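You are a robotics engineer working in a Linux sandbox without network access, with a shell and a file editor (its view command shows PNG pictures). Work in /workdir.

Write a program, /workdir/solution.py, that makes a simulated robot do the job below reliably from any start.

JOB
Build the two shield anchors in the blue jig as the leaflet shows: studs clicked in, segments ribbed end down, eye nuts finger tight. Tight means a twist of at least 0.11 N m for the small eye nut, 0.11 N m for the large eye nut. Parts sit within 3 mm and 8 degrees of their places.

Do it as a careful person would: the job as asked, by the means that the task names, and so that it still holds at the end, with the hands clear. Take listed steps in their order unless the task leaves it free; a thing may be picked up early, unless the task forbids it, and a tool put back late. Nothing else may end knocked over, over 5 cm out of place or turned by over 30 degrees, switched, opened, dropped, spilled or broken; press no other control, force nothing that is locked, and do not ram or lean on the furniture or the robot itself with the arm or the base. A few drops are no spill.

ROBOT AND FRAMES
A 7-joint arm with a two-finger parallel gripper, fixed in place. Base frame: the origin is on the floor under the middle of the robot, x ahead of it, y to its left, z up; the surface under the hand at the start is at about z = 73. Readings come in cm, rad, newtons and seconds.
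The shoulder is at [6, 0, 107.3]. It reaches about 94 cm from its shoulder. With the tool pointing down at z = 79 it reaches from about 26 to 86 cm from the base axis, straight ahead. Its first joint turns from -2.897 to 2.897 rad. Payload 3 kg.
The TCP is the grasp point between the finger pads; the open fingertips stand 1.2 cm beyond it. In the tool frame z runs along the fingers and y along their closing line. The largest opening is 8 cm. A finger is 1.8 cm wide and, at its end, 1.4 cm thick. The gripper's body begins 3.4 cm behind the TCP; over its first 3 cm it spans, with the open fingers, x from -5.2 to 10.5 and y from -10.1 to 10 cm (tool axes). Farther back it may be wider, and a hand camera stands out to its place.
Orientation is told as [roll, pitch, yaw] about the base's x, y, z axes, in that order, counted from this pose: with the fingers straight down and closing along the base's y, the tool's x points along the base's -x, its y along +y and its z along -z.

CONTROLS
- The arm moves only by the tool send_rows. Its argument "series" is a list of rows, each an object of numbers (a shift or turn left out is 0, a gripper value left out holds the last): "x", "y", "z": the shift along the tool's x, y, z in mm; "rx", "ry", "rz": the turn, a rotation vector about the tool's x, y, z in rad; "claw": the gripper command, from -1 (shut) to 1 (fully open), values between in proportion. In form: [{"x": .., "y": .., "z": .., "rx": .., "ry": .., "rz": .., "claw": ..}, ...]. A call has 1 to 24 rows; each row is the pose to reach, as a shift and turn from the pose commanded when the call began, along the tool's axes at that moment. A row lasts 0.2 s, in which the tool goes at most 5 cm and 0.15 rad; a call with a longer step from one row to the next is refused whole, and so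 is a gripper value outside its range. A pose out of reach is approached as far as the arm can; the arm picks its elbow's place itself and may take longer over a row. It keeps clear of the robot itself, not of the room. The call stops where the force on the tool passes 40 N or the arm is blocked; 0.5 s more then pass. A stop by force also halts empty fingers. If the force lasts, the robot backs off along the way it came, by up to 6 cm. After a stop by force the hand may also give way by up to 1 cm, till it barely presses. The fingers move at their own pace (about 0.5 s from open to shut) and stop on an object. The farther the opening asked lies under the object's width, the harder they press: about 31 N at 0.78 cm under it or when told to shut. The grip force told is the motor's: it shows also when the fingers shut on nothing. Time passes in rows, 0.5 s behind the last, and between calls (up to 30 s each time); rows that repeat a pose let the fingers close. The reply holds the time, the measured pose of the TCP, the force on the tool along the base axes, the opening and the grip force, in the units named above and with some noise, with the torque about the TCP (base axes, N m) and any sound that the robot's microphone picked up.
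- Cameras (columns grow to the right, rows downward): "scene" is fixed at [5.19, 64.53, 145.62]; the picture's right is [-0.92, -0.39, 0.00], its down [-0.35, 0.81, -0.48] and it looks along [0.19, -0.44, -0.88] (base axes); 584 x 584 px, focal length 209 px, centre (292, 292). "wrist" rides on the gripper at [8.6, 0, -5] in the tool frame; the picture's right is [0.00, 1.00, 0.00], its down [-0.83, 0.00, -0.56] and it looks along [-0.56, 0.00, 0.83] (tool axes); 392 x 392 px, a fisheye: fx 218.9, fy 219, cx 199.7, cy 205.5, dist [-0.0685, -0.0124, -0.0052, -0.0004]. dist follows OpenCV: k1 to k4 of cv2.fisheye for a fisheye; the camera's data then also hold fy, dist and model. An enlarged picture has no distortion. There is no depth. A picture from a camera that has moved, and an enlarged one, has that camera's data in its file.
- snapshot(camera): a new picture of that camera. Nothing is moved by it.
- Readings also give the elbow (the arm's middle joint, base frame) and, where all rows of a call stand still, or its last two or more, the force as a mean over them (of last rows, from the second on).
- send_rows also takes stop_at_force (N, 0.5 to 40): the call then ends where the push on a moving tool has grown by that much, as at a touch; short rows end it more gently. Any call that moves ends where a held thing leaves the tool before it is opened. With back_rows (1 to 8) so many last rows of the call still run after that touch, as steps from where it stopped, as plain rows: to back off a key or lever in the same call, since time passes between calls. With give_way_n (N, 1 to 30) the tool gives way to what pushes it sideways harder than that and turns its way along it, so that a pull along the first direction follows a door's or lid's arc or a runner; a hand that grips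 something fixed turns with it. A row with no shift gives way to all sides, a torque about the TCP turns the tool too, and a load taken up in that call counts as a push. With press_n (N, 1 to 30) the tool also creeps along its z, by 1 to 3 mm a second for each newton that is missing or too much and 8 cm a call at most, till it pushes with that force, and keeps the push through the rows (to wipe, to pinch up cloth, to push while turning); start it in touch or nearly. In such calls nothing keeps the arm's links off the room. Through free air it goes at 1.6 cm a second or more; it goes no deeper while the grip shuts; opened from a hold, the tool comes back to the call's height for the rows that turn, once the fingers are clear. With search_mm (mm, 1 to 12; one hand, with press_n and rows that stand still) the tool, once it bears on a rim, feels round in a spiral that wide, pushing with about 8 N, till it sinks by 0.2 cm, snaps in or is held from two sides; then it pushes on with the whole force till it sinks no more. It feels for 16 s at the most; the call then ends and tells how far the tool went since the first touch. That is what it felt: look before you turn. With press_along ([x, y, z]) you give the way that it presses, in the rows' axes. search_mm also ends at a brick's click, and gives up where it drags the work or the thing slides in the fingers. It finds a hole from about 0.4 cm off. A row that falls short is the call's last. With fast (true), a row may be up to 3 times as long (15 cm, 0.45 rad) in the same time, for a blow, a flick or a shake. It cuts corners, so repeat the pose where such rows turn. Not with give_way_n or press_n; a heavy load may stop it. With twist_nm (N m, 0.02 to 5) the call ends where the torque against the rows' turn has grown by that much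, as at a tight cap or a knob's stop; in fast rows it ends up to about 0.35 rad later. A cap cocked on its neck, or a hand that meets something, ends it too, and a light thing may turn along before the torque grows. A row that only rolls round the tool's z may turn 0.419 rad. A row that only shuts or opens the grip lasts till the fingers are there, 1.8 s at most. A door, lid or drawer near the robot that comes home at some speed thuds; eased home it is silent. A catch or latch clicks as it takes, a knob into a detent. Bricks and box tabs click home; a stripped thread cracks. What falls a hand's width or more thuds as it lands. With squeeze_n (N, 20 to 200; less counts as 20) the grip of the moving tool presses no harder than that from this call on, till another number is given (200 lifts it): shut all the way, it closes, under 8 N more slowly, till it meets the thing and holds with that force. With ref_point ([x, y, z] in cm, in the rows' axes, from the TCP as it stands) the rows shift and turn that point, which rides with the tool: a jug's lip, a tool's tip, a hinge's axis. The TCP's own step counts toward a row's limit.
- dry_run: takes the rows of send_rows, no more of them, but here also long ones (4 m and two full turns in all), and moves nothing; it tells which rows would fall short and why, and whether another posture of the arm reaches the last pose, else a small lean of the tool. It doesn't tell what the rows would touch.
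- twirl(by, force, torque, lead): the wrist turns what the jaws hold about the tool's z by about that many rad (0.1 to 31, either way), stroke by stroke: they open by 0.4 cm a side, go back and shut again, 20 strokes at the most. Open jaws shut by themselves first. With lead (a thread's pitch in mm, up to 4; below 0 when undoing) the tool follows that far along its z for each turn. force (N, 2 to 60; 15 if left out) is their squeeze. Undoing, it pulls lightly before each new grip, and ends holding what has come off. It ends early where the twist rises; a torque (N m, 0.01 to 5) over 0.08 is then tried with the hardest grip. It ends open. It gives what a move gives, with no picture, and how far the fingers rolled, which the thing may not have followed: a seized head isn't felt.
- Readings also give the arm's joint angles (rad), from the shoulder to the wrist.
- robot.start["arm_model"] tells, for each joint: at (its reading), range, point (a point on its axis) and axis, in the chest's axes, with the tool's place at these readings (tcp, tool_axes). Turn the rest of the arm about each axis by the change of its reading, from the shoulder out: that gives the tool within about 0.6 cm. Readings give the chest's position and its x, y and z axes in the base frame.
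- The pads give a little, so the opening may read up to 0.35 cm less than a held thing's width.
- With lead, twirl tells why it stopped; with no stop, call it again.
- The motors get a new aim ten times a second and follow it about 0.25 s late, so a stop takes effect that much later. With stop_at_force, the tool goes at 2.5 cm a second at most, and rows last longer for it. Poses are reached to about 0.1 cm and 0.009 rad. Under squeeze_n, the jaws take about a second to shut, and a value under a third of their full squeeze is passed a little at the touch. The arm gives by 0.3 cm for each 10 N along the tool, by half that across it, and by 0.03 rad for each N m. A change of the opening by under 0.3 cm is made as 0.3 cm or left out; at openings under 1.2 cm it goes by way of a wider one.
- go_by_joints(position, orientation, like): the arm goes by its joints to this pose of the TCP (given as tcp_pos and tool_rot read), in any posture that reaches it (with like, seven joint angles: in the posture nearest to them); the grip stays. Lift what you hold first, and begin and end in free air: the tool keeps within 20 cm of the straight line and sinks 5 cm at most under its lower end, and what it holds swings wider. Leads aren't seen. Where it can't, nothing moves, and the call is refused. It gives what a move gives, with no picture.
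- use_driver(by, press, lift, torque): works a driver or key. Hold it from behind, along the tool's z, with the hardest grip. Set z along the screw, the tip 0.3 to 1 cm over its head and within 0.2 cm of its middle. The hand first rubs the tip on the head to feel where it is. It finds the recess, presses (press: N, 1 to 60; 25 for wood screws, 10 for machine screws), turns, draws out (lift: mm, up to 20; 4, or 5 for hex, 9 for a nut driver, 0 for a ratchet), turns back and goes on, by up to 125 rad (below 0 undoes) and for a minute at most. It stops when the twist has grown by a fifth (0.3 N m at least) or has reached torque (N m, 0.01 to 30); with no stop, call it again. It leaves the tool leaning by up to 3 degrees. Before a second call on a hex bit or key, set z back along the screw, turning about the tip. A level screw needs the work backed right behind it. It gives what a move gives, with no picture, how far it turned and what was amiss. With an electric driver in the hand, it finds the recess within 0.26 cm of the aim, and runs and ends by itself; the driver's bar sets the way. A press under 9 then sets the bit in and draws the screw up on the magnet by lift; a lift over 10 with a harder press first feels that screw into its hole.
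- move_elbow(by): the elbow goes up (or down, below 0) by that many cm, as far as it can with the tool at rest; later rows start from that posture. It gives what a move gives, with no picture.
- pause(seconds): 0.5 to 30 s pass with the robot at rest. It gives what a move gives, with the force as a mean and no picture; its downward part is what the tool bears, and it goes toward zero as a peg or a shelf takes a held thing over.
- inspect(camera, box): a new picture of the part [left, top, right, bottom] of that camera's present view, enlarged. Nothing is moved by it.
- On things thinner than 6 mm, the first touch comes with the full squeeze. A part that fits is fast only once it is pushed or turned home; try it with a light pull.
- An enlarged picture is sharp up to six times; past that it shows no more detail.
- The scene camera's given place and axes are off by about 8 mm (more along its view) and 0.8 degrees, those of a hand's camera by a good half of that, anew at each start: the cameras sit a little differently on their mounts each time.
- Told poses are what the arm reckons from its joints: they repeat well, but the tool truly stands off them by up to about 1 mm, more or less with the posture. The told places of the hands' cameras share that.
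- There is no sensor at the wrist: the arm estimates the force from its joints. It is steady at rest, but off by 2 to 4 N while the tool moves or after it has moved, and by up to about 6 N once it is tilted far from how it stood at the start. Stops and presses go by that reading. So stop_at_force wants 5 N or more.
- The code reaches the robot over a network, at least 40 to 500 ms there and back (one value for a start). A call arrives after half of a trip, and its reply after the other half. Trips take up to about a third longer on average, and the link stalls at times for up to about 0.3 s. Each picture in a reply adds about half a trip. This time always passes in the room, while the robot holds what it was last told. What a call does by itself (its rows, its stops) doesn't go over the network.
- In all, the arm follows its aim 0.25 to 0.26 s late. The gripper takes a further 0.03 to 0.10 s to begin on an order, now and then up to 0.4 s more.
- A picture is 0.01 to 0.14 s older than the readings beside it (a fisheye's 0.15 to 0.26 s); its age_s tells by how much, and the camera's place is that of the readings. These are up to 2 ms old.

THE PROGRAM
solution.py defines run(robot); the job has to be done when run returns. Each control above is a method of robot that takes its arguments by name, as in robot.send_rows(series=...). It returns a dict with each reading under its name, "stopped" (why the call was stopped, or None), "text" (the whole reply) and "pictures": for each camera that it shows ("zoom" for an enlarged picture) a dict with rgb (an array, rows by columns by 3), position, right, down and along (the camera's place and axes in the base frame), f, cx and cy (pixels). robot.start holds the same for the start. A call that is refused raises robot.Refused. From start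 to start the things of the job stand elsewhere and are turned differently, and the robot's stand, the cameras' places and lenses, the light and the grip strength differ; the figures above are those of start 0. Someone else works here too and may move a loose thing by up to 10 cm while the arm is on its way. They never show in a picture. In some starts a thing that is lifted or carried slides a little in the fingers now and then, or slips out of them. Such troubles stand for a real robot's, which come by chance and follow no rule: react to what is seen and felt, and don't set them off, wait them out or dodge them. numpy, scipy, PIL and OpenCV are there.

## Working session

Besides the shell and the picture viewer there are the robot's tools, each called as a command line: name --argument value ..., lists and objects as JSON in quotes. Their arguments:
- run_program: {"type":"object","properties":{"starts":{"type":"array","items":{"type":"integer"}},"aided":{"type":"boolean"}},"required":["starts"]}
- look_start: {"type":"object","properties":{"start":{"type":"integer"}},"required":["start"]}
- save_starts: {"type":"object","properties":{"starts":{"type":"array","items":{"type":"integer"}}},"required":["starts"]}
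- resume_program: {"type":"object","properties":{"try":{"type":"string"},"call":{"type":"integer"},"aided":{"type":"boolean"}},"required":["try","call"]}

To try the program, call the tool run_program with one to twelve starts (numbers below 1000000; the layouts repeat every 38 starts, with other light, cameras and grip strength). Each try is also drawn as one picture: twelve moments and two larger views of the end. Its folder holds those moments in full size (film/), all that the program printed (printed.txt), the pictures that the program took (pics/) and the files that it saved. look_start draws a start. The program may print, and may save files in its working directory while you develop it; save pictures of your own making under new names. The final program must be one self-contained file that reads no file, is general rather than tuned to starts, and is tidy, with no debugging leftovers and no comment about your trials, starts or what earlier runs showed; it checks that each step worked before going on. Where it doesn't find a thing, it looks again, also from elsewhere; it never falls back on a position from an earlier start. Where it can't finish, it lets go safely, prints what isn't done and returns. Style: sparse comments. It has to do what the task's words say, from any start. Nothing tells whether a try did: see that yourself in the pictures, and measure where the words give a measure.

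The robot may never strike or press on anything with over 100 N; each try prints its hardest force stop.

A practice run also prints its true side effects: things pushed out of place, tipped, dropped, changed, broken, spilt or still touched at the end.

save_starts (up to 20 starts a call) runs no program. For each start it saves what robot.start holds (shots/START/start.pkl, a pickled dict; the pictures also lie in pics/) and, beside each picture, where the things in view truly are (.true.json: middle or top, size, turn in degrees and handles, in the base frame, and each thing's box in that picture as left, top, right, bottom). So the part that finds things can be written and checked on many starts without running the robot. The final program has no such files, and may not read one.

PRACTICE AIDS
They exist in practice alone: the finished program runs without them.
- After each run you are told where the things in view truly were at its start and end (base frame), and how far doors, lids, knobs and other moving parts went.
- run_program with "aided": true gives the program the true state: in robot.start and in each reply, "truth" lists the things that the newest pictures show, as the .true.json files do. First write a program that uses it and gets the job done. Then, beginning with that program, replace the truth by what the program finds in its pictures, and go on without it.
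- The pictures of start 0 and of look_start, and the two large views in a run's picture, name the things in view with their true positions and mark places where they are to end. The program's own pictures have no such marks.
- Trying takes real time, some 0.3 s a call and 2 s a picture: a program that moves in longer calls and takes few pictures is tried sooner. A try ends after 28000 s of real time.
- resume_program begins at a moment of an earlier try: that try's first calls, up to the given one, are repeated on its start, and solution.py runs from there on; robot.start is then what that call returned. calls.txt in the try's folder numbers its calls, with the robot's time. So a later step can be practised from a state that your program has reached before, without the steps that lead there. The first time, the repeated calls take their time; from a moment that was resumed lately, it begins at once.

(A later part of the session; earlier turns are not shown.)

```bash
cd /workdir && cat src/d_vision.py src/e_arm.py
```

```text
# ---------------------------------------------------------------- pictures and model fitting

class Picture:
    BINS = 8
    OUTSIDE = 255

    def __init__(self, data, mount=Pose(), fingers=None):
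        axes = np.array([data["right"], data["down"], data["along"]]).T
        self.told = Pose(data["position"], rot(rotvec(axes)))
        self.pose = self.told @ mount
        self.f, self.centre = data["f"], np.array([data["cx"], data["cy"]]) - 0.5
        self.fisheye = data["dist"] if data.get("model") == "fisheye" else None
        self.rgb = np.asarray(data["rgb"])
        self.size = np.array(self.rgb.shape[1::-1])
        self.fingers = fingers

    def pixels(self, points, pose=None):
        v = (pose or self.pose).local(points)
        if self.fisheye is None:
            return v[..., :2] / np.maximum(v[..., 2:], 0.1) * self.f + self.centre
        off = np.minimum(np.arctan2(norm(v[..., :2]), v[..., 2]), 1.4)
        off = off * np.polyval([*self.fisheye[::-1], 1], off * off)
        return unit(v[..., :2]) * off[..., None] * self.f + self.centre

    def shows(self, points, border=4):
        pixels = self.pixels(points)
        return np.all((pixels > border) & (pixels < self.size - 1 - border), -1)

    def scale(self, point):
        return self.f / max(self.pose.local(point)[2], 1)

    @property
    @functools.lru_cache(24)
    def tones(self):
        """Log brightness and two log colour ratios."""
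        smooth = cv2.GaussianBlur(self.rgb.astype('f4'), (0, 0), 0.8)
        tones = np.log(smooth + 25) @ np.float32([[0.3, 0.5, 0.2], [2, -2, 0], [0, 1.5, -1.5]]).T
        tones[..., 1:] = cv2.GaussianBlur(tones[..., 1:], (0, 0), 0.9)
        return tones

    @property
    @functools.lru_cache(1)
    def gradient(self):
        gx, gy = (cv2.Sobel(self.tones, -1, *order, scale=1 / 8) for order in ((1, 0), (0, 1)))
        a, b = np.sum(gx * gx - gy * gy, -1), 2 * np.sum(gx * gy, -1)
        return np.sqrt(np.hypot(a, b)), np.arctan2(b, a) / 2

    def grain(self):
        return max(float(np.percentile(self.gradient[0], 35)), 0.0025)

    def gaps(self):
        """For each edge direction, the distance to the nearest such edge in quarter pixels."""
        strength, angle = self.gradient
        strength = np.maximum(strength - 0.5 * cv2.GaussianBlur(strength, (0, 0), 3), 0) / self.grain
        dx, dy = (np.int16(30 * strength * f(angle)) for f in (np.cos, np.sin))
        edge = cv2.Canny(dx, dy, 45, 110, L2gradient=True) > 0
        gaps = np.full((self.BINS, *edge.shape), self.OUTSIDE, np.uint8)
        for k in range(self.BINS):
            alike = edge & (np.cos(2 * (angle - k * np.pi / self.BINS)) > np.cos(42 * DEG))
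            gap = cv2.distanceTransform(np.uint8(~alike), cv2.DIST_L2, 3)
            gaps[k, 2:-2, 2:-2] = 4 * np.minimum(gap, 63)[2:-2, 2:-2]
        return gaps

    def blank(self, bodies):
        """Keeps the edges of these bodies out of the votes. Base plates count as ground."""
        mask = np.zeros(self.rgb.shape[:2], np.uint8)
        for body in bodies:
            for solid in body.shape.solids[body.shape.kind in ("board", "jig"):]:
                points = body.pose(solid.surface(max(0.5, body.shape.reach / 10)))
                points = points[self.pose.local(points)[:, 2] > 2]
                if len(points):
                    cv2.fillConvexPoly(mask, cv2.convexHull(np.int32(self.pixels(points))), 1)
        self.gaps[:, cv2.dilate(mask, np.ones((5, 5))) > 0] = self.OUTSIDE

    def clutter(self, points):
        """How strongly edges of differing directions meet at each point; masked where it isn't seen."""
        pixels, shown = self.pixels(points), self.shows(points, 6)
        scale = self.scale(points[shown].mean(0)) if shown.any() else 1
        strength, angle = self.gradient
        weight = np.clip(strength / self.grain / 3 - 1, 0, 2) * (self.gaps[0] != self.OUTSIDE)
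        total, cos, sin = (cv2.GaussianBlur(weight * x, (0, 0), scale) for x in (1, np.cos(2 * angle), np.sin(2 * angle)))
        return np.ma.array(self.sample(total - np.hypot(cos, sin), pixels) * scale / 2,
                           mask=~shown | (self.sample(self.gaps[0], pixels) == self.OUTSIDE))

    def colour(self, body, others=()):
        """The body's brightness against the whole picture, and its warmth."""
        points = body.points[::len(body.shape.points) // 150 + 1]
        points = points[self.shows(points) & self.clear(points, [body, *others])]
        if not len(points):
            return None
        tones = np.median(self.sample(self.tones, self.pixels(points)[None])[0], axis=0)
        return tones[0] - np.median(self.tones[::8, ::8, 0]), tones[1] + tones[2]

    def sample(self, image, pixels):
        return cv2.remap(image, np.float32(pixels), None, cv2.INTER_LINEAR, borderMode=cv2.BORDER_REPLICATE)

    def normals(self, points, tangents):
        along = unit(self.pixels(points + 0.01 * tangents) - self.pixels(points))
        return along[:, ::-1] * (1, -1)

    def clear(self, points, others):
        seen = np.ones(len(points), bool)
        for other in others:
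            seen &= ~other.hides(points, self.pose.p, -0.06)
        if self.fingers:
            seen &= ~self.fingers.hides(points, self.pose.p, 0.04)
        return seen

    def outline(self, body, others=()):
        points, tangents = body.shape.edges(body.pose.local(self.pose.p))
        points, tangents = body.pose(points), tangents @ body.pose.R.T
        seen = self.clear(points, others)
        return points[seen], tangents[seen]

    def match(self, points, tangents, reach):
        """Pixels to the nearest good edge across each tangent, its quality, and pixels per cm of shift."""
        pixels, normals = self.pixels(points), self.normals(points, tangents)
        reach = max(2.0, reach * self.scale(points.mean(0)))
        steps = np.arange(-np.ceil(2 * reach) - 2, np.ceil(2 * reach) + 2.1, 0.5)
        line = pixels[:, None] + normals[:, None] * steps[:, None]
        along = normals[:, None, ::-1] * (1, -1)
        profile = sum(self.sample(self.tones, line + k * along) for k in (-3, -1.5, 0, 1.5, 3)) / 5
        slope = norm(profile[:, 2:] - profile[:, :-2])
        left, mid, right, steps = slope[:, :-2], slope[:, 1:-1], slope[:, 2:], steps[2:-2]
        quality = ((mid > left) & (mid >= right)) * mid ** 2 / (mid ** 2 + (2.5 * self.grain) ** 2)
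        best = np.argmax(quality * mid ** 0.3 * np.exp(-0.5 * (steps / reach) ** 2), 1)
        at = np.arange(len(best)), best
        offsets = steps[best] + np.clip(0.25 * (right - left)[at] / ((2 * mid - left - right)[at] + 1e-9), -1, 1)
        gain = np.stack([np.sum((self.pixels(points + 0.01 * e) - pixels) * normals, 1) for e in np.eye(3)], 1)
        return offsets, quality[at], gain * 100

    def votes(self, points, tangents, shifts, blur):
        """Edge support for the points at each shift, and how many of them lie in the picture."""
        normals = self.normals(points, tangents)
        bins = np.round(np.arctan2(normals[:, 1], normals[:, 0]) * self.BINS / np.pi).astype('i4') % self.BINS
        x, y, z = np.float32(self.pose.local(points)).T[:, None] + np.float32(shifts @ self.pose.R).T[..., None]
        zoom = np.float32(self.f) / np.maximum(z, 1)
        width, height = map(int, self.size)
        cols = np.clip(x * zoom + np.float32(self.centre[0] + 0.5), 0, width - 1).astype('i4')
        rows = np.clip(y * zoom + np.float32(self.centre[1] + 0.5), 0, height - 1).astype('i4')
        gaps = self.gaps.take((bins * height + rows) * width + cols)
        sigma = 4 * max(1.0, blur * self.scale(points.mean(0)))
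        worth = np.exp(-0.5 * (np.arange(256, dtype='f4') / np.float32(sigma)) ** 2)
        worth[self.OUTSIDE] = 0
        return worth.take(gaps).sum(1), np.sum(gaps != self.OUTSIDE, 1)


def grid(reach, step):
    axes = [np.arange(-round(r / step), round(r / step) + 1) * step for r in reach]
    return np.stack(np.meshgrid(*axes, indexing='ij'), -1).reshape(-1, len(reach))


def thin(points, tangents, count):
    keep = np.linspace(0, len(points) - 1, min(count, len(points))).astype(int)
    return points[keep], tangents[keep]


def slide(body, pictures, shifts, blur, others=(), count=90):
    """The body at the shift that the pictures' edges support best."""
    votes, seen = np.zeros(len(shifts)), np.full(len(shifts), 0.15 * count)
    for picture in pictures:
        points, tangents = picture.outline(body, others)
        near = picture.shows(points, -norm(shifts).max() * picture.scale(body.middle))
        if near.sum() > 8:
            more = picture.votes(*thin(points[near], tangents[near], count), shifts, blur)
            votes, seen = votes + more[0], seen + more[1]
    best = np.argmax(votes / seen)
    return Body(body.shape, body.pose.shifted(shifts[best]), (votes / seen)[best])


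def edge_rows(picture, points, tangents, reach):
    """Robustly weighted least-squares terms of the edges in one picture, and their agreement."""
    offsets, quality, gain = picture.match(points, tangents, reach)
    scale = picture.scale(points.mean(0))
    sigma = max(0.7, 0.5 * reach * scale)
    weight = np.sqrt(quality / (1 + (offsets / sigma) ** 2) * min(1, 50 / len(points))) / sigma
    agreement = quality * np.exp(-0.5 * (offsets / max(0.9, 0.02 * scale)) ** 2)
    return gain * weight[:, None], offsets * weight, agreement


def fit(body, pictures, spread, others=(), reach=0.25, axes=np.eye(3)):
    """Fits the pose to the edges. Spread is its prior error: shifts and turns along the given axes."""
    prior, pose = body.pose, body.pose
    frame = np.kron(np.eye(2), axes.T) / np.array(spread)[:, None]
    slack = np.zeros((len(pictures), 3))
    stiffness = np.repeat([25.0] * (len(pictures) - 1) + [100.0], 3)
    for k, part in enumerate((1, 1, 0.6, 0.6, 0.35, 0.2, 0.1, 0.1)):
        if k % 3 == 0:
            outlines = [picture.outline(Body(body.shape, pose), others) for picture in pictures]
            outlines = [(pose.local(points), tangents @ pose.R) for points, tangents in outlines]
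        middle = pose(body.shape.middle)
        rows = [np.c_[frame, np.zeros((6, slack.size))], np.c_[np.zeros((slack.size, 6)), np.diag(stiffness)]]
        goals = [frame @ np.r_[body.middle - middle, rotvec(prior.R @ pose.R.T)], -stiffness * slack.ravel()]
        agreement = [np.zeros(10)]
        for n, (picture, (points, tangents)) in enumerate(zip(pictures, outlines)):
            points, tangents = pose(points) + slack[n], tangents @ pose.R.T
            inside = picture.shows(points)
            if inside.sum() > 8:
                gain, offsets, agree = edge_rows(picture, points[inside], tangents[inside], max(reach * part, 0.03))
                rows.append(np.c_[gain, np.cross(points[inside] - middle, gain), np.kron(np.eye(len(slack))[n], gain)])
                goals.append(offsets)
                agreement.append(agree)
        A, b = np.concatenate(rows), np.concatenate(goals)
        step = np.linalg.solve(A.T @ A, A.T @ b)
        pose = pose.turned(rot(step[3:6]), middle).shifted(step[:3])
        slack += step[6:].reshape(-1, 3)
    if body.shape.kind in ROUND:
        pose.R = turn_onto(prior.z, pose.z) @ prior.R
    return Body(body.shape, pose, np.concatenate(agreement).mean())


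def best_of(bodies):
    return max(bodies, key=lambda body: body.score)


def calibrate(jig, jig_pictures, finger_pictures):
    """The wrist camera's true pose on its told one, and the jig, from views of the jig and the fingers."""
    targets = [(p, jig, 1.6) for p in jig_pictures]
    targets += [(p, Body(finger_edges(opening), p.fingers.pose), 1.2) for p, opening in finger_pictures]
    mount, pose, slack = Pose(), jig.pose, np.zeros((len(targets), 3))
    for picture, _ in finger_pictures:
        picture.fingers = None

    def placed(body):
        return Body(JIG, pose) if body is jig else body

    def adjust(terms):
        nonlocal mount, pose, slack
        spread = np.array([1.0] * 3 + [0.015] * 3 + [5, 5, 0.3, 0.002, 0.002, 0.1])
        stiffness = np.repeat([16.0 if body is jig else 60.0 for _, body, _ in targets], 3)
        rows = [np.diag(np.r_[1 / spread, stiffness])]
        error = np.r_[mount.p, rotvec(mount.R), pose.p - jig.pose.p, rotvec(pose.R @ jig.pose.R.T)]
        trust = 1 / np.sqrt(1 + np.repeat(norm(slack), 3) ** 2 * (stiffness / 3) ** 2)
        rows[0][12:] *= trust[:, None]
        goals = [-np.r_[error / spread, stiffness * trust * slack.ravel()]]
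        for n, ((picture, body, _), (points, gain, offsets)) in enumerate(zip(targets, terms)):
            turned = gain @ picture.pose.R
            of_jig = np.c_[gain, np.cross(points - pose.p, gain)] * (body is jig)
            rows.append(np.c_[-turned, -np.cross(picture.pose.local(points), turned), of_jig,
                              np.kron(np.eye(len(slack))[n], gain)])
            goals.append(offsets)
        A, b = np.concatenate(rows), np.concatenate(goals)
        step = np.linalg.solve(A.T @ A, A.T @ b)
        mount = mount @ Pose(step[:3], rot(step[3:6]))
        pose = pose.turned(rot(step[9:12])).shifted(step[6:9])
        slack = slack + step[12:].reshape(-1, 3)
        for picture, _, _ in targets:
            picture.pose = picture.told @ mount

    for wide in (1, 0.5, 0.2):
        for n, (picture, body, far) in enumerate(targets):
            step = wide * far / 12
            shifts = grid((wide * far, wide * far, wide * far / 3), step) * (1, 1, 4)
            shifts = shifts @ turn_onto(EZ, body.pose.p - picture.pose.p).T
            slack[n] = slide(placed(body), [picture], shifts, step).pose.p - placed(body).pose.p
        for reach in (0.2, 0.15, 0.1, 0.06, 0.04, 0.03):
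            terms, scores = [], []
            for n, (picture, body, _) in enumerate(targets):
                points, tangents = body.shape.edges(placed(body).pose.local(picture.pose.p))
                points, tangents = placed(body).pose(points) + slack[n], tangents @ placed(body).pose.R.T
                inside = picture.shows(points)
                gain, offsets, agreement = edge_rows(picture, points[inside], tangents[inside], reach)
                terms.append((points[inside], gain, offsets))
                scores.append(agreement.mean())
            adjust(terms)
    return mount, Body(JIG, pose, np.median(scores) * (np.median(norm(slack)) < 0.15))


def search(guesses, pictures, shifts, spread, others=(), axes=np.eye(3), keep=3):
    """Slides each guess over the shifts, and fits the most promising ones."""
    step = np.sort(norm(shifts - shifts[0]))[1]
    found = sorted((slide(guess, pictures, shifts, 0.6 * step, others) for guess in guesses), key=lambda b: -b.score)
    return best_of(fit(body, pictures, spread, others, 1.2 * step, axes) for body in found[:keep])


# ---------------------------------------------------------------- the robot

class Arm:
    def __init__(self, robot):
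        self.robot, self.kin = robot, Kinematics(robot.start)
        self.sounds, self.slipped = [], False
        self.read(robot.start)
        self.aim = self.tool
        self.lens = Picture(robot.start["pictures"]["wrist"])
        self.told_mount, self.looks = self.tool.inv() @ self.lens.told, 1
        self.mount = Pose()

    def read(self, reply):
        self.reply = reply
        self.tool = Pose(reply["tcp_pos"], Rotation.from_euler("xyz", reply["tool_rot"]).as_matrix() @ TOOL_DOWN)
        self.q = np.array(reply["joint angles"])
        self.opening = reply["gripper_width"]
        self.force = np.array(reply["wrist_force"])
        self.sounds += [line for line in reply["text"].splitlines() if line.startswith("heard")]
        self.slipped |= self.stopped_by("left the tool")
        return reply

    def stopped_by(self, cause):
        return cause in (self.reply["stopped"] or "")

    @property
    def empty(self):
        return self.slipped or self.opening < 0.4

    def heard(self, sound):
        return any(sound in line for line in self.sounds)

    @property
    def camera(self):
        return self.told_mount @ self.mount

    def rows(self, poses, opening=None, **options):
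        """Sends the poses as rows; false if the tool was stopped or fell short."""
        series = []
        for pose in poses:
            step = self.aim.inv() @ pose
            series.append(dict(zip(("x", "y", "z", "rx", "ry", "rz"), map(float, [*10 * step.p, *rotvec(step.R)]))))
            if opening is not None:
                series[-1]["claw"] = float(np.clip(opening / 4 - 1, -1, 1))
        reply = self.read(self.robot.send_rows(series=series, **options))
        done = not reply["stopped"] and "out of reach" not in reply["text"]
        self.aim = poses[-1] if done and "press_n" not in options else self.tool
        return done

    def move(self, goal, speed=15.0, **options):
        while True:
            turn = norm(rotvec(goal.R @ self.aim.R.T))
            count = int(max(norm(goal.p - self.aim.p) / (0.2 * speed), turn / 0.13)) + 1
            done = self.rows([self.aim.toward(goal, (k + 1) / count) for k in range(min(count, 24))], **options)
            if count <= 24 or not done:
                return done

    def trim(self):
        """Takes the present lag behind the commanded pose as lasting, as it does on a way that goes on."""
        self.aim = self.tool

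    def grip(self, opening, **options):
        if not self.rows([self.aim], opening, **options):
            self.rows([self.aim], opening, **options)
        self.slipped = False

    def swing(self, goal, q):
        with warnings.catch_warnings():
            warnings.filterwarnings("ignore", "Gimbal lock")
            angles = Rotation.from_matrix(goal.R @ TOOL_DOWN).as_euler("xyz")
        reply = self.read(self.robot.go_by_joints(position=goal.p.tolist(), orientation=angles.tolist(),
                                                  like=q.tolist()))
        self.aim = self.tool if reply["stopped"] else goal
        return not reply["stopped"]

    def viewpoint(self, target, distance, R, above=0.0):
        """The tool pose with axes R whose camera sees the target that angle above its middle."""
        return Pose(target - R @ self.camera(distance * rot(above * EX) @ EZ), R)

    def look(self, centre, radius):
        self.lens.pose = self.tool @ self.camera
        across = turn_onto(EZ, centre - self.lens.pose.p)
        pixels = self.lens.pixels(centre + radius * heading(np.arange(8) * np.pi / 4) @ across.T)
        middle = np.clip((pixels.min(0) + pixels.max(0)) / 2, 35, self.lens.size - 35)
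        half = np.clip(np.ptp(pixels, axis=0).max() / 2, 33, min(*middle, *self.lens.size - middle))
        reply = self.robot.inspect(camera="wrist", box=[*map(float, middle - half), *map(float, middle + half)])
        picture = Picture(reply["pictures"]["zoom"], self.mount)
        self.looks += 1
        self.told_mount = self.told_mount.toward(self.tool.inv() @ picture.told, 1 / self.looks)
        picture.fingers = Body(Hand(self.opening), picture.told @ self.told_mount.inv())
        return picture
```

```bash
cd /workdir && cat src/f_find.py src/i_scout.py
```

```text
# ---------------------------------------------------------------- finding things

SURE, SEEN, STILL_THERE = 0.68, 0.54, 0.4


def floor_grid(frame, xs, ys, step):
    x, y = np.meshgrid(np.arange(*xs, step), np.arange(*ys, step))
    return frame(np.dstack([x, y, 0 * x]))


def best_rectangle(mask, step, half, yaws, allowed):
    """The score, cell and yaw of the rectangle that stands out best in a map."""
    reach = int((norm(half) + 4) / step)
    u, v = np.meshgrid(*[np.arange(-reach, reach + 1) * step] * 2)
    found = []
    for yaw in yaws:
        beyond = np.maximum(np.abs(u * np.cos(yaw) + v * np.sin(yaw)) - half[0],
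                            np.abs(v * np.cos(yaw) - u * np.sin(yaw)) - half[1])
        inside, around = beyond < 0, (beyond >= 0) & (beyond < 3)
        scores = cv2.filter2D(np.float32(mask), -1, inside / inside.sum() - around / around.sum()) * allowed
        found.append((scores.max(), np.unravel_index(scores.argmax(), scores.shape), yaw))
    return max(found)


def spot_jig(pictures, kin):
    """The jig's rough pose from its blue plate, with y pointing away from the robot."""
    cells = floor_grid(Pose((TABLE_Z + 1.5) * EZ), (-40, 100), (-90, 90), 0.5)
    found = []
    for picture in pictures:
        rgb = picture.sample(np.float32(picture.rgb), picture.pixels(cells)) + 4
        blue = np.clip(4 * np.log(rgb[..., 2] / rgb[..., 0]) - 1, 0, 1) * picture.shows(cells)
        score, cell, yaw = best_rectangle(blue, 0.5, (10.5, 3.8), np.arange(36) * 5 * DEG,
                                          np.abs(kin.radius(cells) - 58) < 28)
        if score > 0.15:
            points = cells[blue > min(0.5, blue.max() / 2)]
            points = points[np.all(np.abs(Pose(cells[cell], rot(yaw * EZ)).local(points)) < (18, 7, 1), 1)]
            middle, sides, angle = cv2.minAreaRect(np.float32([cells[cell], *points])[:, :2].copy())
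            yaw = (angle + 90 * (sides[0] < sides[1])) * DEG
            yaw += np.pi * (np.sin(kin.bearing(middle) - yaw) < 0)
            found.append(Body(JIG, Pose((*middle, TABLE_Z), rot(yaw * EZ)), score))
    return best_of(found) if found else None


def find_boards(frame, pictures):
    cells = floor_grid(frame, BENCH_X, BENCH_Y, 0.5)
    warmth = np.ma.median(np.ma.array([p.sample(p.tones, p.pixels(cells))[..., 1:].sum(-1) for p in pictures],
                                      mask=[~p.shows(cells) for p in pictures]), axis=0)
    wood = np.clip(4 * (warmth - np.ma.median(warmth)) - 0.5, 0, 1).filled(0)
    boards = []
    for shape, side in zip(BOARDS, (-1, 1)):
        _, cell, yaw = best_rectangle(wood, 0.5, (11.5, 11), np.arange(-45, 45, 3) * DEG,
                                      frame.local(cells)[..., 0] * side > 0)
        guesses = [Body(shape, Pose(cells[cell], frame.R @ rot((yaw + (quarter + fine) * DEG) * EZ)))
                   for quarter in (0, 90, 180, 270) for fine in (-4, -2, 0, 2, 4)]
        views = [p for p in pictures if p.shows(cells[cell], -100)]
        boards.append(search(guesses, views, grid((2.4, 2.4, 0), 0.3), (1, 1, 0.05, 0.002, 0.002, 0.05), keep=2))
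    return boards


def find_leaflet(frame, pictures):
    guesses = [Body(LEAFLET, frame @ Pose((0, 22, 0.7), rot(yaw * DEG * EZ) @ rot(60 * DEG * EX)))
               for yaw in range(-21, 22, 3)]
    return search(guesses, pictures, grid((20, 10, 0), 0.5) @ frame.R.T, (1, 1, 0.2, 0.02, 0.01, 0.05), axes=frame.R)


def find_chest(frame, pictures):
    guess = Body(CHEST, frame @ Pose(CHEST_CORNER))
    return search([guess], pictures, grid((2, 3, 1), 0.25) @ frame.R.T, (1, 1, 0.3, 0.002, 0.002, 0.01))


def home_places(boards, shape):
    """Where a part stands in its holder."""
    places = {"stud": [(7.5, 8, BOARD_TOP)], "washer": [(7, 0, PEG_SHOULDER)],
              "segment": [(x, 8.1 - shape.middle[0], BOARD_TOP) for x in SLOTS_X]}
    return [boards[shape.size].pose @ Pose(p, rot(90 * DEG * EZ)) for p in places.get(shape.kind, [])]


def resting(shape, R):
    return Pose((*-(R @ shape.middle)[:2], -(shape.points @ R[2]).min()), R)


def rests(shape, oddness):
    """The usual (0), overturned (1) or propped up (2) poses of a part on the ground, its middle over the origin."""
    ways = {"stud": ([], [(0, 0), (92.5, 0)], [(72, 0), (112, 0)]),
            "segment": ([(0, 0)], [(90, 90), (88, -90)], [(66, 90), (66, -90), (114, 90), (114, -90), (90, -50), (90, -130)]),
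            "band": ([(0, 0)], [(90, 0), (30, 0)], [(15, 0), (45, 0), (65, 0)]),
            "ferrule": ([(0, 0)], [(180, 0), (90, 0), (30, 0)], [(55, 0), (75, 0), (120, 0), (150, 0)]),
            "washer": ([(0, 0)], [(20, 0)], [(10, 0), (35, 0), (55, 0)]),
            "eye nut": ([(106, 0)], [(0, 0), (122, 0)], [(70, 0), (90, 0), (106, 22), (106, -22), (20, 0)])}
    for tilt, roll in ways[shape.kind][oddness]:
        count = 36 if shape.height > 7.3 and tilt else 20 if tilt or shape.kind not in ROUND else 1
        for turn in spins(count):
            yield resting(shape, turn.R @ rot(tilt * DEG * EX) @ rot(roll * DEG * EZ))


def lay_downs(shape):
    """Sets of poses in which a part can be let go, the handiest first. A ferrule is turned over by way of its edge."""
    ways = {"stud": [[0 * EY], [92.5 * EY, -92.5 * EY]], "segment": [[0 * EY], [-90 * EY, 88 * EY]],
            "ferrule": [[0 * EY], [94 * EY, -94 * EY], [180 * EY]], "eye nut": [[106 * EX, -106 * EX], [0 * EX]]}
    sets = [[resting(shape, turn.R @ rot(tilt * DEG)) for tilt in tilts for turn in spins(12)]
            for tilts in ways.get(shape.kind, [[0 * EY]])]
    if shape.kind == "ferrule":
        sets[1:2] = [[pose.shifted(gap * EZ) for pose in sets[1]] for gap in (0.3, 1.2)]
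    return sets


def ground(fixed, points):
    """The points moved onto the table, or onto the plate or rack that is there."""
    cells = np.c_[points[:, :2], np.full(len(points), fixed[0].pose.p[2])]
    heights = np.zeros(len(cells))
    for body, height in itertools.product(fixed[:3], (BOARD_TOP, PLATE_TOP, PEG_SHOULDER, RACK_TOP)):
        heights[body.distance(cells + (height - 0.25) * EZ) < 0] = height
    return cells + heights[:, None] * EZ


def levelled(body, fixed, play=0.3):
    """A body that is nearly level, and nearly on the ground, is taken to be quite so."""
    pose = body.pose
    for up in (pose.z, -pose.z, *[pose.R[:, 0]] * (body.shape.kind == "segment")):
        if up[2] > np.cos(6 * DEG):
            pose = pose.turned(turn_onto(up, EZ), body.middle)
    points = pose(body.shape.points)
    gap = np.min(points[:, 2] - ground(fixed, points)[:, 2])
    lift = -gap if abs(gap) < play else max(fixed[0].pose.p[2] - points[:, 2].min(), 0)
    return Body(body.shape, pose.shifted(lift * EZ), body.score)


def centred(held, gripped):
    """A body in the tool frame as the fingers square it up when they close on its point gripped."""
    pose = held.pose
    if held.shape.kind in ROUND:
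        pose = pose @ Pose(R=rot(np.arctan2(-pose.R[1, 0], pose.R[1, 1]) * EZ))
    if held.shape.kind != "eye nut" or abs(pose.R[1, 0]) < 0.7:
        across = pose.R[:, np.abs(pose.R[1]).argmax()]
        pose = pose.turned(turn_onto(across, across * EY), pose(gripped))
    return Body(held.shape, pose.shifted(-pose(gripped) * EY))


def rest_variants(body):
    """The body, and the ways in which it may be propped up on an edge."""
    if body.shape.kind in ("stud", "segment"):
        if body.pose.z[2] > 0.9:
            return [body.turned(a * DEG * EZ) for a in ((0, -12, 12) if body.shape.kind == "segment" else (0,))]
        across = unit(np.cross(body.pose.z, EZ))
        return [Body(body.shape, body.pose.shifted(abs(tilt) / 25 * EZ)).turned((tilt * across + yaw * EZ) * DEG)
                for tilt in (0, -9, 9, -18, 18) for yaw in (0, -4, 4, -8, 8)]
    tilt = (14 if body.shape.kind == "eye nut" else 22) * DEG
    return [body] + [body.turned(tilt * heading(a)) for a in np.arange(8) * np.pi / 4]


def lookalikes(body):
    """The body turned in the ways that leave much the same outline."""
    if body.shape.kind == "eye nut":
        eye = body.pose(3.56 * body.shape.unit * EZ)
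        return [body.turned(a * DEG * body.pose.R[:, 1], eye) for a in range(-45, 46, 10)]
    if body.shape.kind == "ferrule":
        return [body.turned(np.pi * body.pose.R[:, 0])]
    if body.shape.kind == "segment":
        return [body.turned(np.pi * axis) for axis in body.pose.R.T[:1 if body.pose.z[2] > 0.9 else 3]]
    return []


def rest_spread(body):
    standing = body.shape.kind in ("stud", "segment") and body.pose.z[2] > 0.99
    return (0.4, 0.4, 0.06, 0.012, 0.012, 0.3) if standing else (0.4, 0.4, 0.2, 0.15, 0.15, 0.2)


def busy_places(pictures, cells, limit):
    """Places on the ground where something seems to lie, the plainest first."""
    logs = np.ma.array([np.ma.log(picture.clutter(cells + EZ) + 0.02) for picture in pictures])
    busy = np.ma.exp(logs.mean(0)).filled(0)
    left = busy.copy()
    while left.max() > limit:
        peak = cells[np.unravel_index(left.argmax(), left.shape)]
        centre = cells[(norm(cells - peak) < 5.5) & (left > limit)].mean(0)
        centre = centre if norm(centre - peak) < 3 else peak
        left[norm(cells - centre) < 4.5] = 0
        yield centre


def sightings(shape, oddness, pictures, cells, count):
    """Rough poses on the ground cells at which the pictures suggest the part."""
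    poses = list(rests(shape, oddness))
    votes, seen = np.zeros((len(poses), len(cells))), np.full((len(poses), len(cells)), 20.0)
    for picture in pictures:
        shown = np.flatnonzero(picture.shows(cells, -10))
        if len(shown):
            centre = cells[shown].mean(0)
            for k, pose in enumerate(poses):
                points, tangents = thin(*shape.edges(pose.local(picture.pose.p - centre)), 50)
                more = picture.votes(pose(points) + centre, tangents @ pose.R.T, cells[shown] - centre, 0.2)
                votes[k, shown] += more[0]
                seen[k, shown] += more[1]
    scores = votes / seen
    for _ in range(count * bool(poses)):
        k, cell = np.unravel_index(scores.argmax(), scores.shape)
        yield Body(shape, poses[k].shifted(cells[cell]), scores[k, cell])
        alike = [norm(rotvec(pose.R @ poses[k].R.T)) < 1.6 for pose in poses]
        scores[np.ix_(alike, norm(cells - cells[cell]) < 2)] = 0


def settle(guess, pictures, others):
    """The best fit near a rough pose, or near one that looks like it."""
    def refine(body):
        spread = rest_spread(body)
        body = search(rest_variants(body), pictures, grid((0.45, 0.45, 3 * spread[2]), 0.15), spread, others, keep=2)
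        return best_of([body, fit(body, pictures, spread, others)])

    found = refine(guess)
    rivals = [slide(rival, pictures, grid((0.3, 0.3, 0.3), 0.15), 0.1, others)
              for rival in lookalikes(found) if 0.3 < found.score < 0.75]
    rivals = map(refine, sorted(rivals, key=lambda rival: -rival.score)[:2])
    return max([found, *rivals], key=lambda body: body.score + 0.03 * (body is found))


def looks_right(body, pictures, others, table_warmth):
    colours = [colour for colour in (picture.colour(body, others) for picture in pictures) if colour]
    brightness, warmth = np.mean(colours or [(0, 0)], 0) - (0, table_warmth)
    return {"bronze": warmth > 0.1, "black": brightness < -0.3 and -0.7 < warmth < 0.3,
            "steel": brightness > -0.45 and -0.7 < warmth < 0.3}[body.shape.finish]


def overlap(part, other):
    """Whether a part claims the room of another body."""
    if norm(part.middle - other.middle) > part.shape.reach + other.shape.reach:
        return False
    if other.shape.kind not in PARTS[0]:
        return np.mean(other.distance(part.points + 0.2 * EZ) < -0.1) > 0.05
    return norm(part.middle - other.middle) < 1 or max(np.mean(part.distance(other.points) < 0.05),
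                                                       np.mean(other.distance(part.points) < 0.05)) > 0.1


# ---------------------------------------------------------------- looking around

class Scout:
    """Finds the jig, the furniture and the loose parts with the wrist camera."""
    JIG_VIEWS = ((0, -25, 24, 0), (0, 15, 27, 10), (-70, -10, 24, 0), (70, -10, 24, 0), (150, -25, 26, 0),
                 (0, 0, 20, 0))
    TILES = [(x, y, 2) for x in (-33, -9, 15, 39) for y in (-12, 15)]

    def __init__(self, bench):
        self.bench, self.arm, self.kin = bench, bench.arm, bench.kin
        self.boards, self.warmth = [], 0.0

    def put_eye(self, eye):
        bearing = self.kin.bearing(eye)
        eye = eye + heading(bearing) * (np.clip(self.kin.radius(eye), 35, 62) - self.kin.radius(eye))
        axes = [tool_axes(bearing, lean * DEG) for lean in (-10, 0, 10)]
        return self.bench.go([self.arm.viewpoint(eye - back * heading(bearing), 0, R) for back in (0, 10) for R in axes])

    def spot_jig(self):
        arm = self.arm
        pictures = [Picture(data) for data in arm.robot.start["pictures"].values()]
        for bearing in (0, 45, 90, -45, -90, 0):
            jig = spot_jig(pictures, self.kin)
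            if jig:
                axes = [tool_axes(self.kin.bearing(jig.middle), lean * DEG) for lean in (-15, -5, 5)]
                self.bench.go([arm.viewpoint(jig.middle, 40, R) for R in axes])
                jig = spot_jig([arm.look(jig.middle, 17)], self.kin)
                if jig:
                    yield jig
            self.put_eye(self.kin.shoulder + 40 * heading(bearing * DEG) + 12 * EZ)
            pictures = [Picture(arm.robot.snapshot(camera="wrist")["pictures"]["wrist"])]

    def find_jig(self):
        """Measures the jig, and with it how the camera sits on the hand."""
        arm, bench = self.arm, self.bench
        for jig in self.spot_jig():
            bench.frame, bench.fixed = jig.pose, [jig]
            of_fingers, of_jig = [], []
            for opening in (3, 8):
                arm.grip(opening)
                of_fingers += [(arm.look(arm.tool(side * (opening / 2 + 0.5) * EY), 1.8), arm.opening)
                               for side in (-1, 1)]
            ends = jig.pose([(-7.5, 0, 2.5), (7.5, 0, 2.5)])
            for yaw, lean, distance, above in self.JIG_VIEWS:
                axes = [tool_axes(self.kin.bearing(jig.middle) + yaw * DEG, (lean + more) * DEG) for more in (0, 10, 20)]
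                if bench.go([arm.viewpoint(jig.pose(5 * EZ), distance, R, above * DEG) for R in axes]):
                    of_jig += [arm.look(end, 5.5) for end in ends]
            for x in (26, -22):
                if self.put_eye(jig.pose((x, -8, 36))):
                    of_jig += [arm.look(end, 5.5) for end in ends]
            for picture, _ in of_fingers:
                picture.fingers.pose = picture.told @ arm.told_mount.inv()
            mount, jig = calibrate(jig, of_jig, of_fingers)
            if jig.score > 0.3:
                arm.mount, bench.frame, bench.fixed = mount, jig.pose, [jig]
                return
        raise Stuck("the jig wasn't found")

    def find_furniture(self):
        bench, frame = self.bench, self.bench.frame
        away = np.arctan2(frame.R[1, 1], frame.R[0, 1])
        corner = frame(np.add(CHEST_CORNER, (-6, 7, 0)))
        bench.fixed.append(find_chest(frame, bench.look_at(corner, 14, 42, (33, 55, 77), 19, away)))
        bench.fixed.append(find_leaflet(frame, bench.look_at(frame((-2, 26, 13)), 29, 56, (-22, 0, 22), 20, away)))

    def survey(self, sides, limit):
        """Takes stock of the whole table anew."""
        bench, frame = self.bench, self.bench.frame
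        tiles = [picture for tile in self.TILES for picture in bench.look_at(frame(tile), 16, 44, sides)]
        if not self.boards:
            self.warmth = np.median([np.median(tile.tones[..., 1:].sum(-1)) for tile in tiles])
            bench.fixed[1:1] = self.boards = find_boards(frame, tiles)
        bench.loose = []
        self.collect(tiles, floor_grid(frame, BENCH_X, BENCH_Y, 0.5), sides, limit, SEEN)

    def search_near(self, place):
        frame = self.bench.frame
        x, y, _ = frame.local(place)
        xs, ys = np.clip((x - 17, x + 17), *BENCH_X), np.clip((y - 17, y + 17), *BENCH_Y)
        pictures = self.bench.look_at(frame((x, y, 2)), 17, 44)
        if pictures and min(np.ptp(xs), np.ptp(ys)) > 2:
            self.collect(pictures, floor_grid(frame, xs, ys, 0.5), (-30, 30), 0.5, SURE)

    def complete(self):
        """Surveys the table from changing sides while a part is missing."""
        for sides, limit in (((-30, 30), 0.7), ((-65, 5), 0.4), ((-5, 65), 0.25)):
            if self.bench.missing():
                self.survey(sides, limit)

    def identify(self, site, close_ups, oddness):
        """The missing parts that seem to lie around a place."""
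        bench, frame, others = self.bench, self.bench.frame, self.bench.around(site)
        for picture in close_ups:
            picture.blank(others)
        spots = frame.local(site) + grid((5.1, 5.1, 0), 0.3)
        on_table = np.all(spots[:, :2] == np.clip(spots[:, :2], *np.transpose([BENCH_X, BENCH_Y])), 1)
        spots = ground(bench.fixed, frame(spots[on_table]))
        if oddness == 2:
            spots = np.concatenate([spots - drop * EZ for drop in (0, 0.9, 1.8)])
            spots = spots[spots[:, 2] > frame.p[2] - 0.1]
        guesses = [guess for shape in bench.missing() for guess in sightings(shape, oddness, close_ups, spots, 2)]
        for guess in sorted(guesses, key=lambda guess: -guess.score)[:8]:
            if guess.score > 0.3 and not any(overlap(guess, part) for part in bench.loose if part.score > 0.75):
                body = settle(guess, close_ups, others)
                if not any(overlap(body, other) for other in bench.fixed):
                    yield body

    def collect(self, pictures, cells, sides, limit, least):
        """Looks closely wherever the pictures show something, and takes note of the missing parts among it."""
        bench, known, visited, found = self.bench, list(self.bench.loose), [], []

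        def visit(place, within):
            if all(norm(place - site) > within for site, _ in visited):
                visited.append((place, bench.look_at(place, 8, 28, sides)))
            return min(visited, key=lambda view: norm(place - view[0]))[1]

        def note(body, close_ups, bonus):
            support = slide(body, close_ups, grid((0.1, 0.1, 0), 0.1), 0.1, bench.fixed[:3]).score
            doubts = sum(old.shape is body.shape and norm(old.middle - body.middle) < 1 for old in bench.refuted)
            score = (body.score + support) / 2 - 0.08 * max(doubts - 1, 0)
            if score > SEEN and looks_right(body, close_ups, bench.fixed[:3], self.warmth):
                found.append(Body(body.shape, body.pose, score + bonus))
                choose(SURE)

        def choose(score):
            bench.loose = list(known)
            for body in sorted(found, key=lambda body: -body.score - 0.03 * body.shape.reach):
                if body.score > score and bench.missing()[body.shape]:
                    if not any(overlap(body, other) for other in bench.loose + bench.built):
                        bench.loose.append(levelled(body, bench.fixed))

        def examine(site, close_ups, oddness):
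            for body in self.identify(site, close_ups, oddness) if close_ups and bench.missing() else []:
                note(body, close_ups, 0.04 - 0.03 * oddness)

        for home in [Body(shape, pose) for shape in bench.missing() for pose in home_places(self.boards, shape)]:
            if norm(cells - home.pose.p).min() < 3 and (close_ups := visit(home.middle, 5.2)):
                shifts = grid((0.3, 0.3, 0), 0.1)
                note(search([home], close_ups, shifts, rest_spread(home), bench.fixed[:3]), close_ups, 0.12)
        for picture in pictures:
            picture.blank([*bench.bodies, picture.fingers])
        at_homes = list(visited)
        for site in itertools.islice(busy_places(pictures, cells, limit), 24):
            if bench.missing():
                examine(site, visit(site + 2 * EZ, 0), 0)
        for oddness, views in enumerate((at_homes, visited[len(at_homes):] + at_homes, visited)):
            for site, close_ups in views:
                examine(site, close_ups, oddness)
        choose(least)
```

```bash
cd /workdir && sed -n 1,290p src/j_job.py
```

```text
# ---------------------------------------------------------------- handling parts

class Handler:
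    """Picks loose parts up, carries them and lets them go."""

    def __init__(self, bench):
        self.bench, self.arm = bench, bench.arm
        self.failed, self.parked = [], []

    def doubt(self, part, why):
        """Strikes the part off the known ones, so that it is looked for anew."""
        self.bench.loose.remove(part)
        self.bench.refuted.append(part)
        return Lost(f"the {part.shape.name} {why}", part.middle)

    def review(self, part, pictures):
        """Looks at a loose part once more and notes its pose."""
        bench = self.bench
        pictures.append(self.arm.look(part.middle, part.shape.reach + 0.7))
        others, spread = bench.around(part.middle, part), rest_spread(part)
        seen = search([part], pictures[-1:], grid((0.6, 0.6, 0), 0.12), spread, others)
        if seen.score < SEEN:
            seen = best_of([seen, settle(part, pictures, others)])
        if seen.score < STILL_THERE:
            raise self.doubt(part, "has moved")
        if len(pictures) < 3 and lookalikes(seen):
            rival = search(lookalikes(seen), pictures[-1:], grid((0.36, 0.36, 0), 0.12), spread, others)
            seen = rival if rival.score > seen.score + 0.05 else seen
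        both = fit(seen, pictures, spread, others)
        bench.loose.remove(part)
        bench.loose.append(levelled(both if both.score > seen.score - 0.12 else seen, bench.fixed))
        return bench.loose[-1]

    def seize(self, plan):
        """False if the part proves to lie otherwise than the plan took it to."""
        arm, bench, part = self.arm, self.bench, plan.part
        grasp, goal, pictures = part.pose.inv() @ plan.station.pose, plan.station.pose, []
        self.failed.append(plan.grasp)
        bench.travel(plan.station.hover, plan.station.q)
        arm.grip(8)
        for stage in range(3):
            if stage == 1:
                arm.move(goal.shifted(plan.vantage * EZ), 10)
            elif stage == 2:
                arm.grip(plan.opening)
                if arm.move(goal.shifted(2 * EZ), stop_at_force=10):
                    arm.trim()
                    arm.move(goal.shifted(-0.25 * plan.low * EZ), 1, stop_at_force=7)
            part = self.review(part, pictures)
            goal = part.pose @ grasp
            goal.p[2] = max(goal.p[2], plan.floor)
            if not near(goal, plan.station.pose, 0.6, 0.2):
                return False
        if arm.tool.p[2] > goal.p[2] + 0.4:
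            return False
        if not near(goal, arm.tool, 0.2, 0.07) and not plan.low:
            arm.trim()
            arm.move(goal, 1, stop_at_force=7)
        arm.grip(0, squeeze_n=plan.squeeze)
        if abs(arm.opening - plan.grasp.width + 0.05) > 0.4:
            arm.grip(plan.opening)
            raise self.doubt(part, "wasn't gripped")
        bench.loose.remove(part)
        bench.held = centred(Body(part.shape, arm.tool.inv() @ part.pose), plan.grasp.pose.p)
        return True

    def pick(self, plan):
        if self.seize(plan):
            self.arm.move(self.arm.aim.shifted(3 * EZ), 4)
            self.bench.rise()
            self.check_held()
        return bool(self.bench.held)

    def check_held(self):
        """Measures how the held part sits in the fingers."""
        arm, bench = self.arm, self.bench
        bench.check_hold()
        shape = bench.held.shape
        picture = arm.look(arm.tool(bench.held.middle), shape.reach + 0.6)
        tool = picture.fingers.pose
        guess = Body(shape, tool @ bench.held.pose)
        others = bench.around(guess.middle)
        steady = fit(guess, [picture], (0.05, 0.05, 0.03, 0.012, 0.015, 0.02), others, 0.2, tool.R)
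        swung = [guess.turned(a * DEG * tool.R[:, 1], tool(0.5 * EZ)) for a in range(-32, 33, 4)]
        rolled = lookalikes(guess) if shape.kind == "eye nut" else []
        spread = (0.3, 0.05, 0.3, 0.1, 0.1, 0.1) if rolled else (0.3, 0.05, 0.3, 0.02, 0.1, 0.03)
        slid = search(swung + rolled, [picture], grid((1.2, 0, 1.2), 0.12) @ tool.R.T, spread, others, tool.R)
        better = slid.score > steady.score + 0.04 + 0.08 * min(norm(slid.middle - guess.middle), 1)
        mistaken = shape.kind == "segment" and any(overlap(slid, other) for other in bench.built)
        seen = slid if better and not mistaken else steady
        if seen.score > STILL_THERE:
            bench.held = Body(shape, tool.inv() @ seen.pose, seen.score)

    def carry(self, targets):
        """Carries the held part to above one of the target poses, and returns that one."""
        bench = self.bench
        for _ in range(3):
            station = bench.planner.put(bench.held, targets)
            if station:
                bench.travel(station.hover, station.q)
                self.check_held()
                if near(self.tool_for(targets[station.index]), station.pose, 1.0, 0.15):
                    return targets[station.index]
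        raise Lost(f"the {bench.held.shape.name} has turned in the fingers", self.arm.tool.p)

    def tool_for(self, target, height=0.0):
        return target.shifted(height * EZ) @ self.bench.held.pose.inv()

    def slant(self):
        return (self.arm.tool @ self.bench.held.pose).z * (1, 1, 0)

    def height_over(self, target):
        self.bench.check_hold()
        return self.arm.tool(self.bench.held.pose.p)[2] - target.p[2]

    def bring(self, target, height):
        """Brings the held part down through free air to exactly that height over the target."""
        self.arm.move(self.tool_for(target, height + 1.4), 8)
        self.check_held()
        for above in (0.6, 0):
            self.arm.trim()
            self.arm.move(self.tool_for(target, height + above), 1.5)

    def lower(self, target, height=-0.3, speed=1.0):
        """Lowers the held part until it bears on something, and tells its height over the target."""
        self.bench.check_hold()
        self.arm.trim()
        self.arm.move(self.tool_for(target, height), speed, stop_at_force=7)
        return self.height_over(target)

    def press(self, target, force, **options):
        arm = self.arm
        arm.rows([arm.aim] * 5, press_n=force, press_along=(-arm.aim.R[2]).tolist(), **options)
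        return self.height_over(target)

    def let_go(self):
        """Opens the fingers, draws them clear, and returns the part as it was left."""
        arm, bench = self.arm, self.bench
        part, bench.held = Body(bench.held.shape, arm.tool @ bench.held.pose), None
        arm.grip(arm.opening + (0.7 if part.shape.kind == "segment" else 1.6))
        arm.move(arm.aim @ BACK_OFF, 6)
        bench.rise(max(bench.frame.local(part.points)[:, 2].max() + 3 - SAFE_HEIGHT, 0))
        return part

    def parkings(self, shape):
        """Sets of free places for a part; one that lies doesn't point away from the robot."""
        spots = list(self.bench.planner.free_spots(3, self.parked[:-1]))
        return [[pose.shifted(spot) for spot in spots for pose in poses
                 if pose.z @ heading(self.arm.kin.bearing(spot)) < 0.4] for poses in lay_downs(shape)]

    def park(self):
        """Puts the held part down at a free place, at a slant if it can't be held level there."""
        bench = self.bench
        shape = bench.held.shape
        slanted = [resting(shape, tool_axes(yaw * DEG, lean * DEG) @ bench.held.pose.R).shifted(spot)
                   for spot in bench.planner.free_spots(3) for yaw in range(0, 360, 30) for lean in (0, -15, 15)]
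        for targets in (self.parkings(shape)[0], slanted):
            if bench.planner.put(bench.held, targets):
                return self.set_down(targets)
        raise Stuck(f"there is no place for the {shape.name}")

    def set_down(self, targets):
        target = self.carry(targets)
        self.parked.append(target.p)
        self.bring(target, 0.8)
        self.lay(target)

    def drag(self, shift):
        arm = self.arm
        arm.move(arm.aim.shifted(0.5 * EZ), 2)
        arm.move(arm.aim.shifted(shift), stop_at_force=10)
        self.lay(arm.tool.shifted(-0.5 * EZ) @ self.bench.held.pose)

    def shove(self, plan):
        arm, bench, start = self.arm, self.bench, plan.station.pose
        bench.travel(plan.station.hover, plan.station.q)
        arm.grip(8)
        part = self.review(plan.part, [])
        if not near(part.pose, plan.part.pose, 0.5, 0.2):
            return
        arm.grip(plan.opening)
        if arm.move(start.shifted(3 * EZ), 10):
            arm.move(start.shifted(-0.8 * plan.on_top * EZ), 1, stop_at_force=7)
        if arm.tool.p[2] < start.p[2] + 0.4:
            arm.move(arm.aim.shifted(-0.15 * plan.on_top * EZ), 1)
            arm.move(arm.aim.shifted(plan.way), 2, stop_at_force=12)
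            arm.move(arm.aim.shifted(0.6 * EZ - 0.4 * unit(plan.way) * (not plan.on_top)), 2)
        bench.loose.remove(part)
        raise Lost(f"the {part.shape.name} had to be shoved", part.middle + plan.way)

    def lay(self, target):
        self.lower(target)
        self.bench.loose.append(levelled(Body(self.let_go().shape, target), self.bench.fixed, 1.5))


# ---------------------------------------------------------------- building the anchors

class Builder(Handler):
    TRIES = 16
    SNUG, TIGHT = 0.3, 0.45
    WRIST_END = 1.2

    def __init__(self, bench):
        super().__init__(bench)
        self.scout = Scout(bench)
        self.tight = []

    def build(self):
        self.scout.find_jig()
        self.scout.find_furniture()
        self.scout.complete()
        for kind in PARTS[0]:
            self.make_room()
            for parts in PARTS:
                for _ in range(3 if kind == "segment" else 1):
                    self.mount(parts[kind])
                if kind == "eye nut":
                    self.tighten(self.bench.built[-1])

    def top_of(self, size, kind):
        shape = PARTS[size][kind]
        return seats(self.bench.frame, shape)[0].p[2] + shape.height

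    def free_seats(self, shape):
        taken = [body.middle for body in self.bench.built if body.shape is shape]
        return [seat for seat in seats(self.bench.frame, shape)
                if all(norm(seat(shape.middle) - middle) > 1 for middle in taken)]

    def targets(self, shape):
        """The poses at which the hand leaves a part."""
        free = self.free_seats(shape)
        z = {"band": self.top_of(shape.size, "segment") - 1.6,
             "eye nut": self.top_of(shape.size, "stud") - 0.7}.get(shape.kind, free[0].p[2])
        return [Pose((*seat.p[:2], z), seat.R) for seat in free]

    def make_room(self):
        """Moves aside the parts that the anchors would come to hem in."""
        bench = self.bench
        anchors = [Body(parts[kind], seats(bench.frame, parts[kind])[0])
                   for parts in PARTS for kind in ("stud", "washer")]
        nuts = [Body(PARTS[0]["eye nut"], seat) for seat in seats(bench.frame, PARTS[0]["eye nut"])[:12:2]]

        def hemmed(part):
            later = anchors + nuts * (part.shape is PARTS[1]["eye nut"])
            plan = bench.planner_with([*later, part]).plan(part)
            return not plan or plan.cost > 4

        for _ in range(self.TRIES):
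            close = [part for part in bench.loose if norm(part.middle - bench.frame.p) < 20]
            try:
                if not self.shift([part for part in close if part.shape.kind != "stud" and hemmed(part)]):
                    return
            except Lost as loss:
                self.recover(loss)

    def shift(self, parts):
        """Tries to move one of the parts, or else one that is in its way, to a handier place."""
        return any(way(part) for way in (self.lift_away, self.clear_around, self.drag_away) for part in parts)

    def lift_away(self, part):
        planner = self.bench.planner
        for targets in self.parkings(part.shape) if planner.plan(part) else []:
            plan = planner.plan(part, targets, CARRY, self.failed)
            if plan:
                if self.pick(plan):
                    self.set_down(targets)
                    self.failed.pop()
                return True
        return False

    def clear_around(self, part):
        bench = self.bench
        others = [other for other in bench.loose if 0 < norm(other.middle - part.middle) < 14]
        others.sort(key=lambda other: norm(other.middle - part.middle) - 2 * other.middle[2])
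        return bench.planner_with([*bench.built, part]).plan(part) and any(map(self.lift_away, others))

    def drag_away(self, part):
        bench = self.bench
        plan = bench.planner.plan(part, None, DRAG, self.failed)
        others = [other for other in bench.loose + bench.built if other is not part]
        for shift in bench.planner_with(others).drags(plan) if plan else []:
            moved = Body(part.shape, part.pose.shifted(shift))
            if bench.planner_with([*others, moved]).plan(moved):
                if self.seize(plan):
                    self.drag(shift)
                return True
        return False
```

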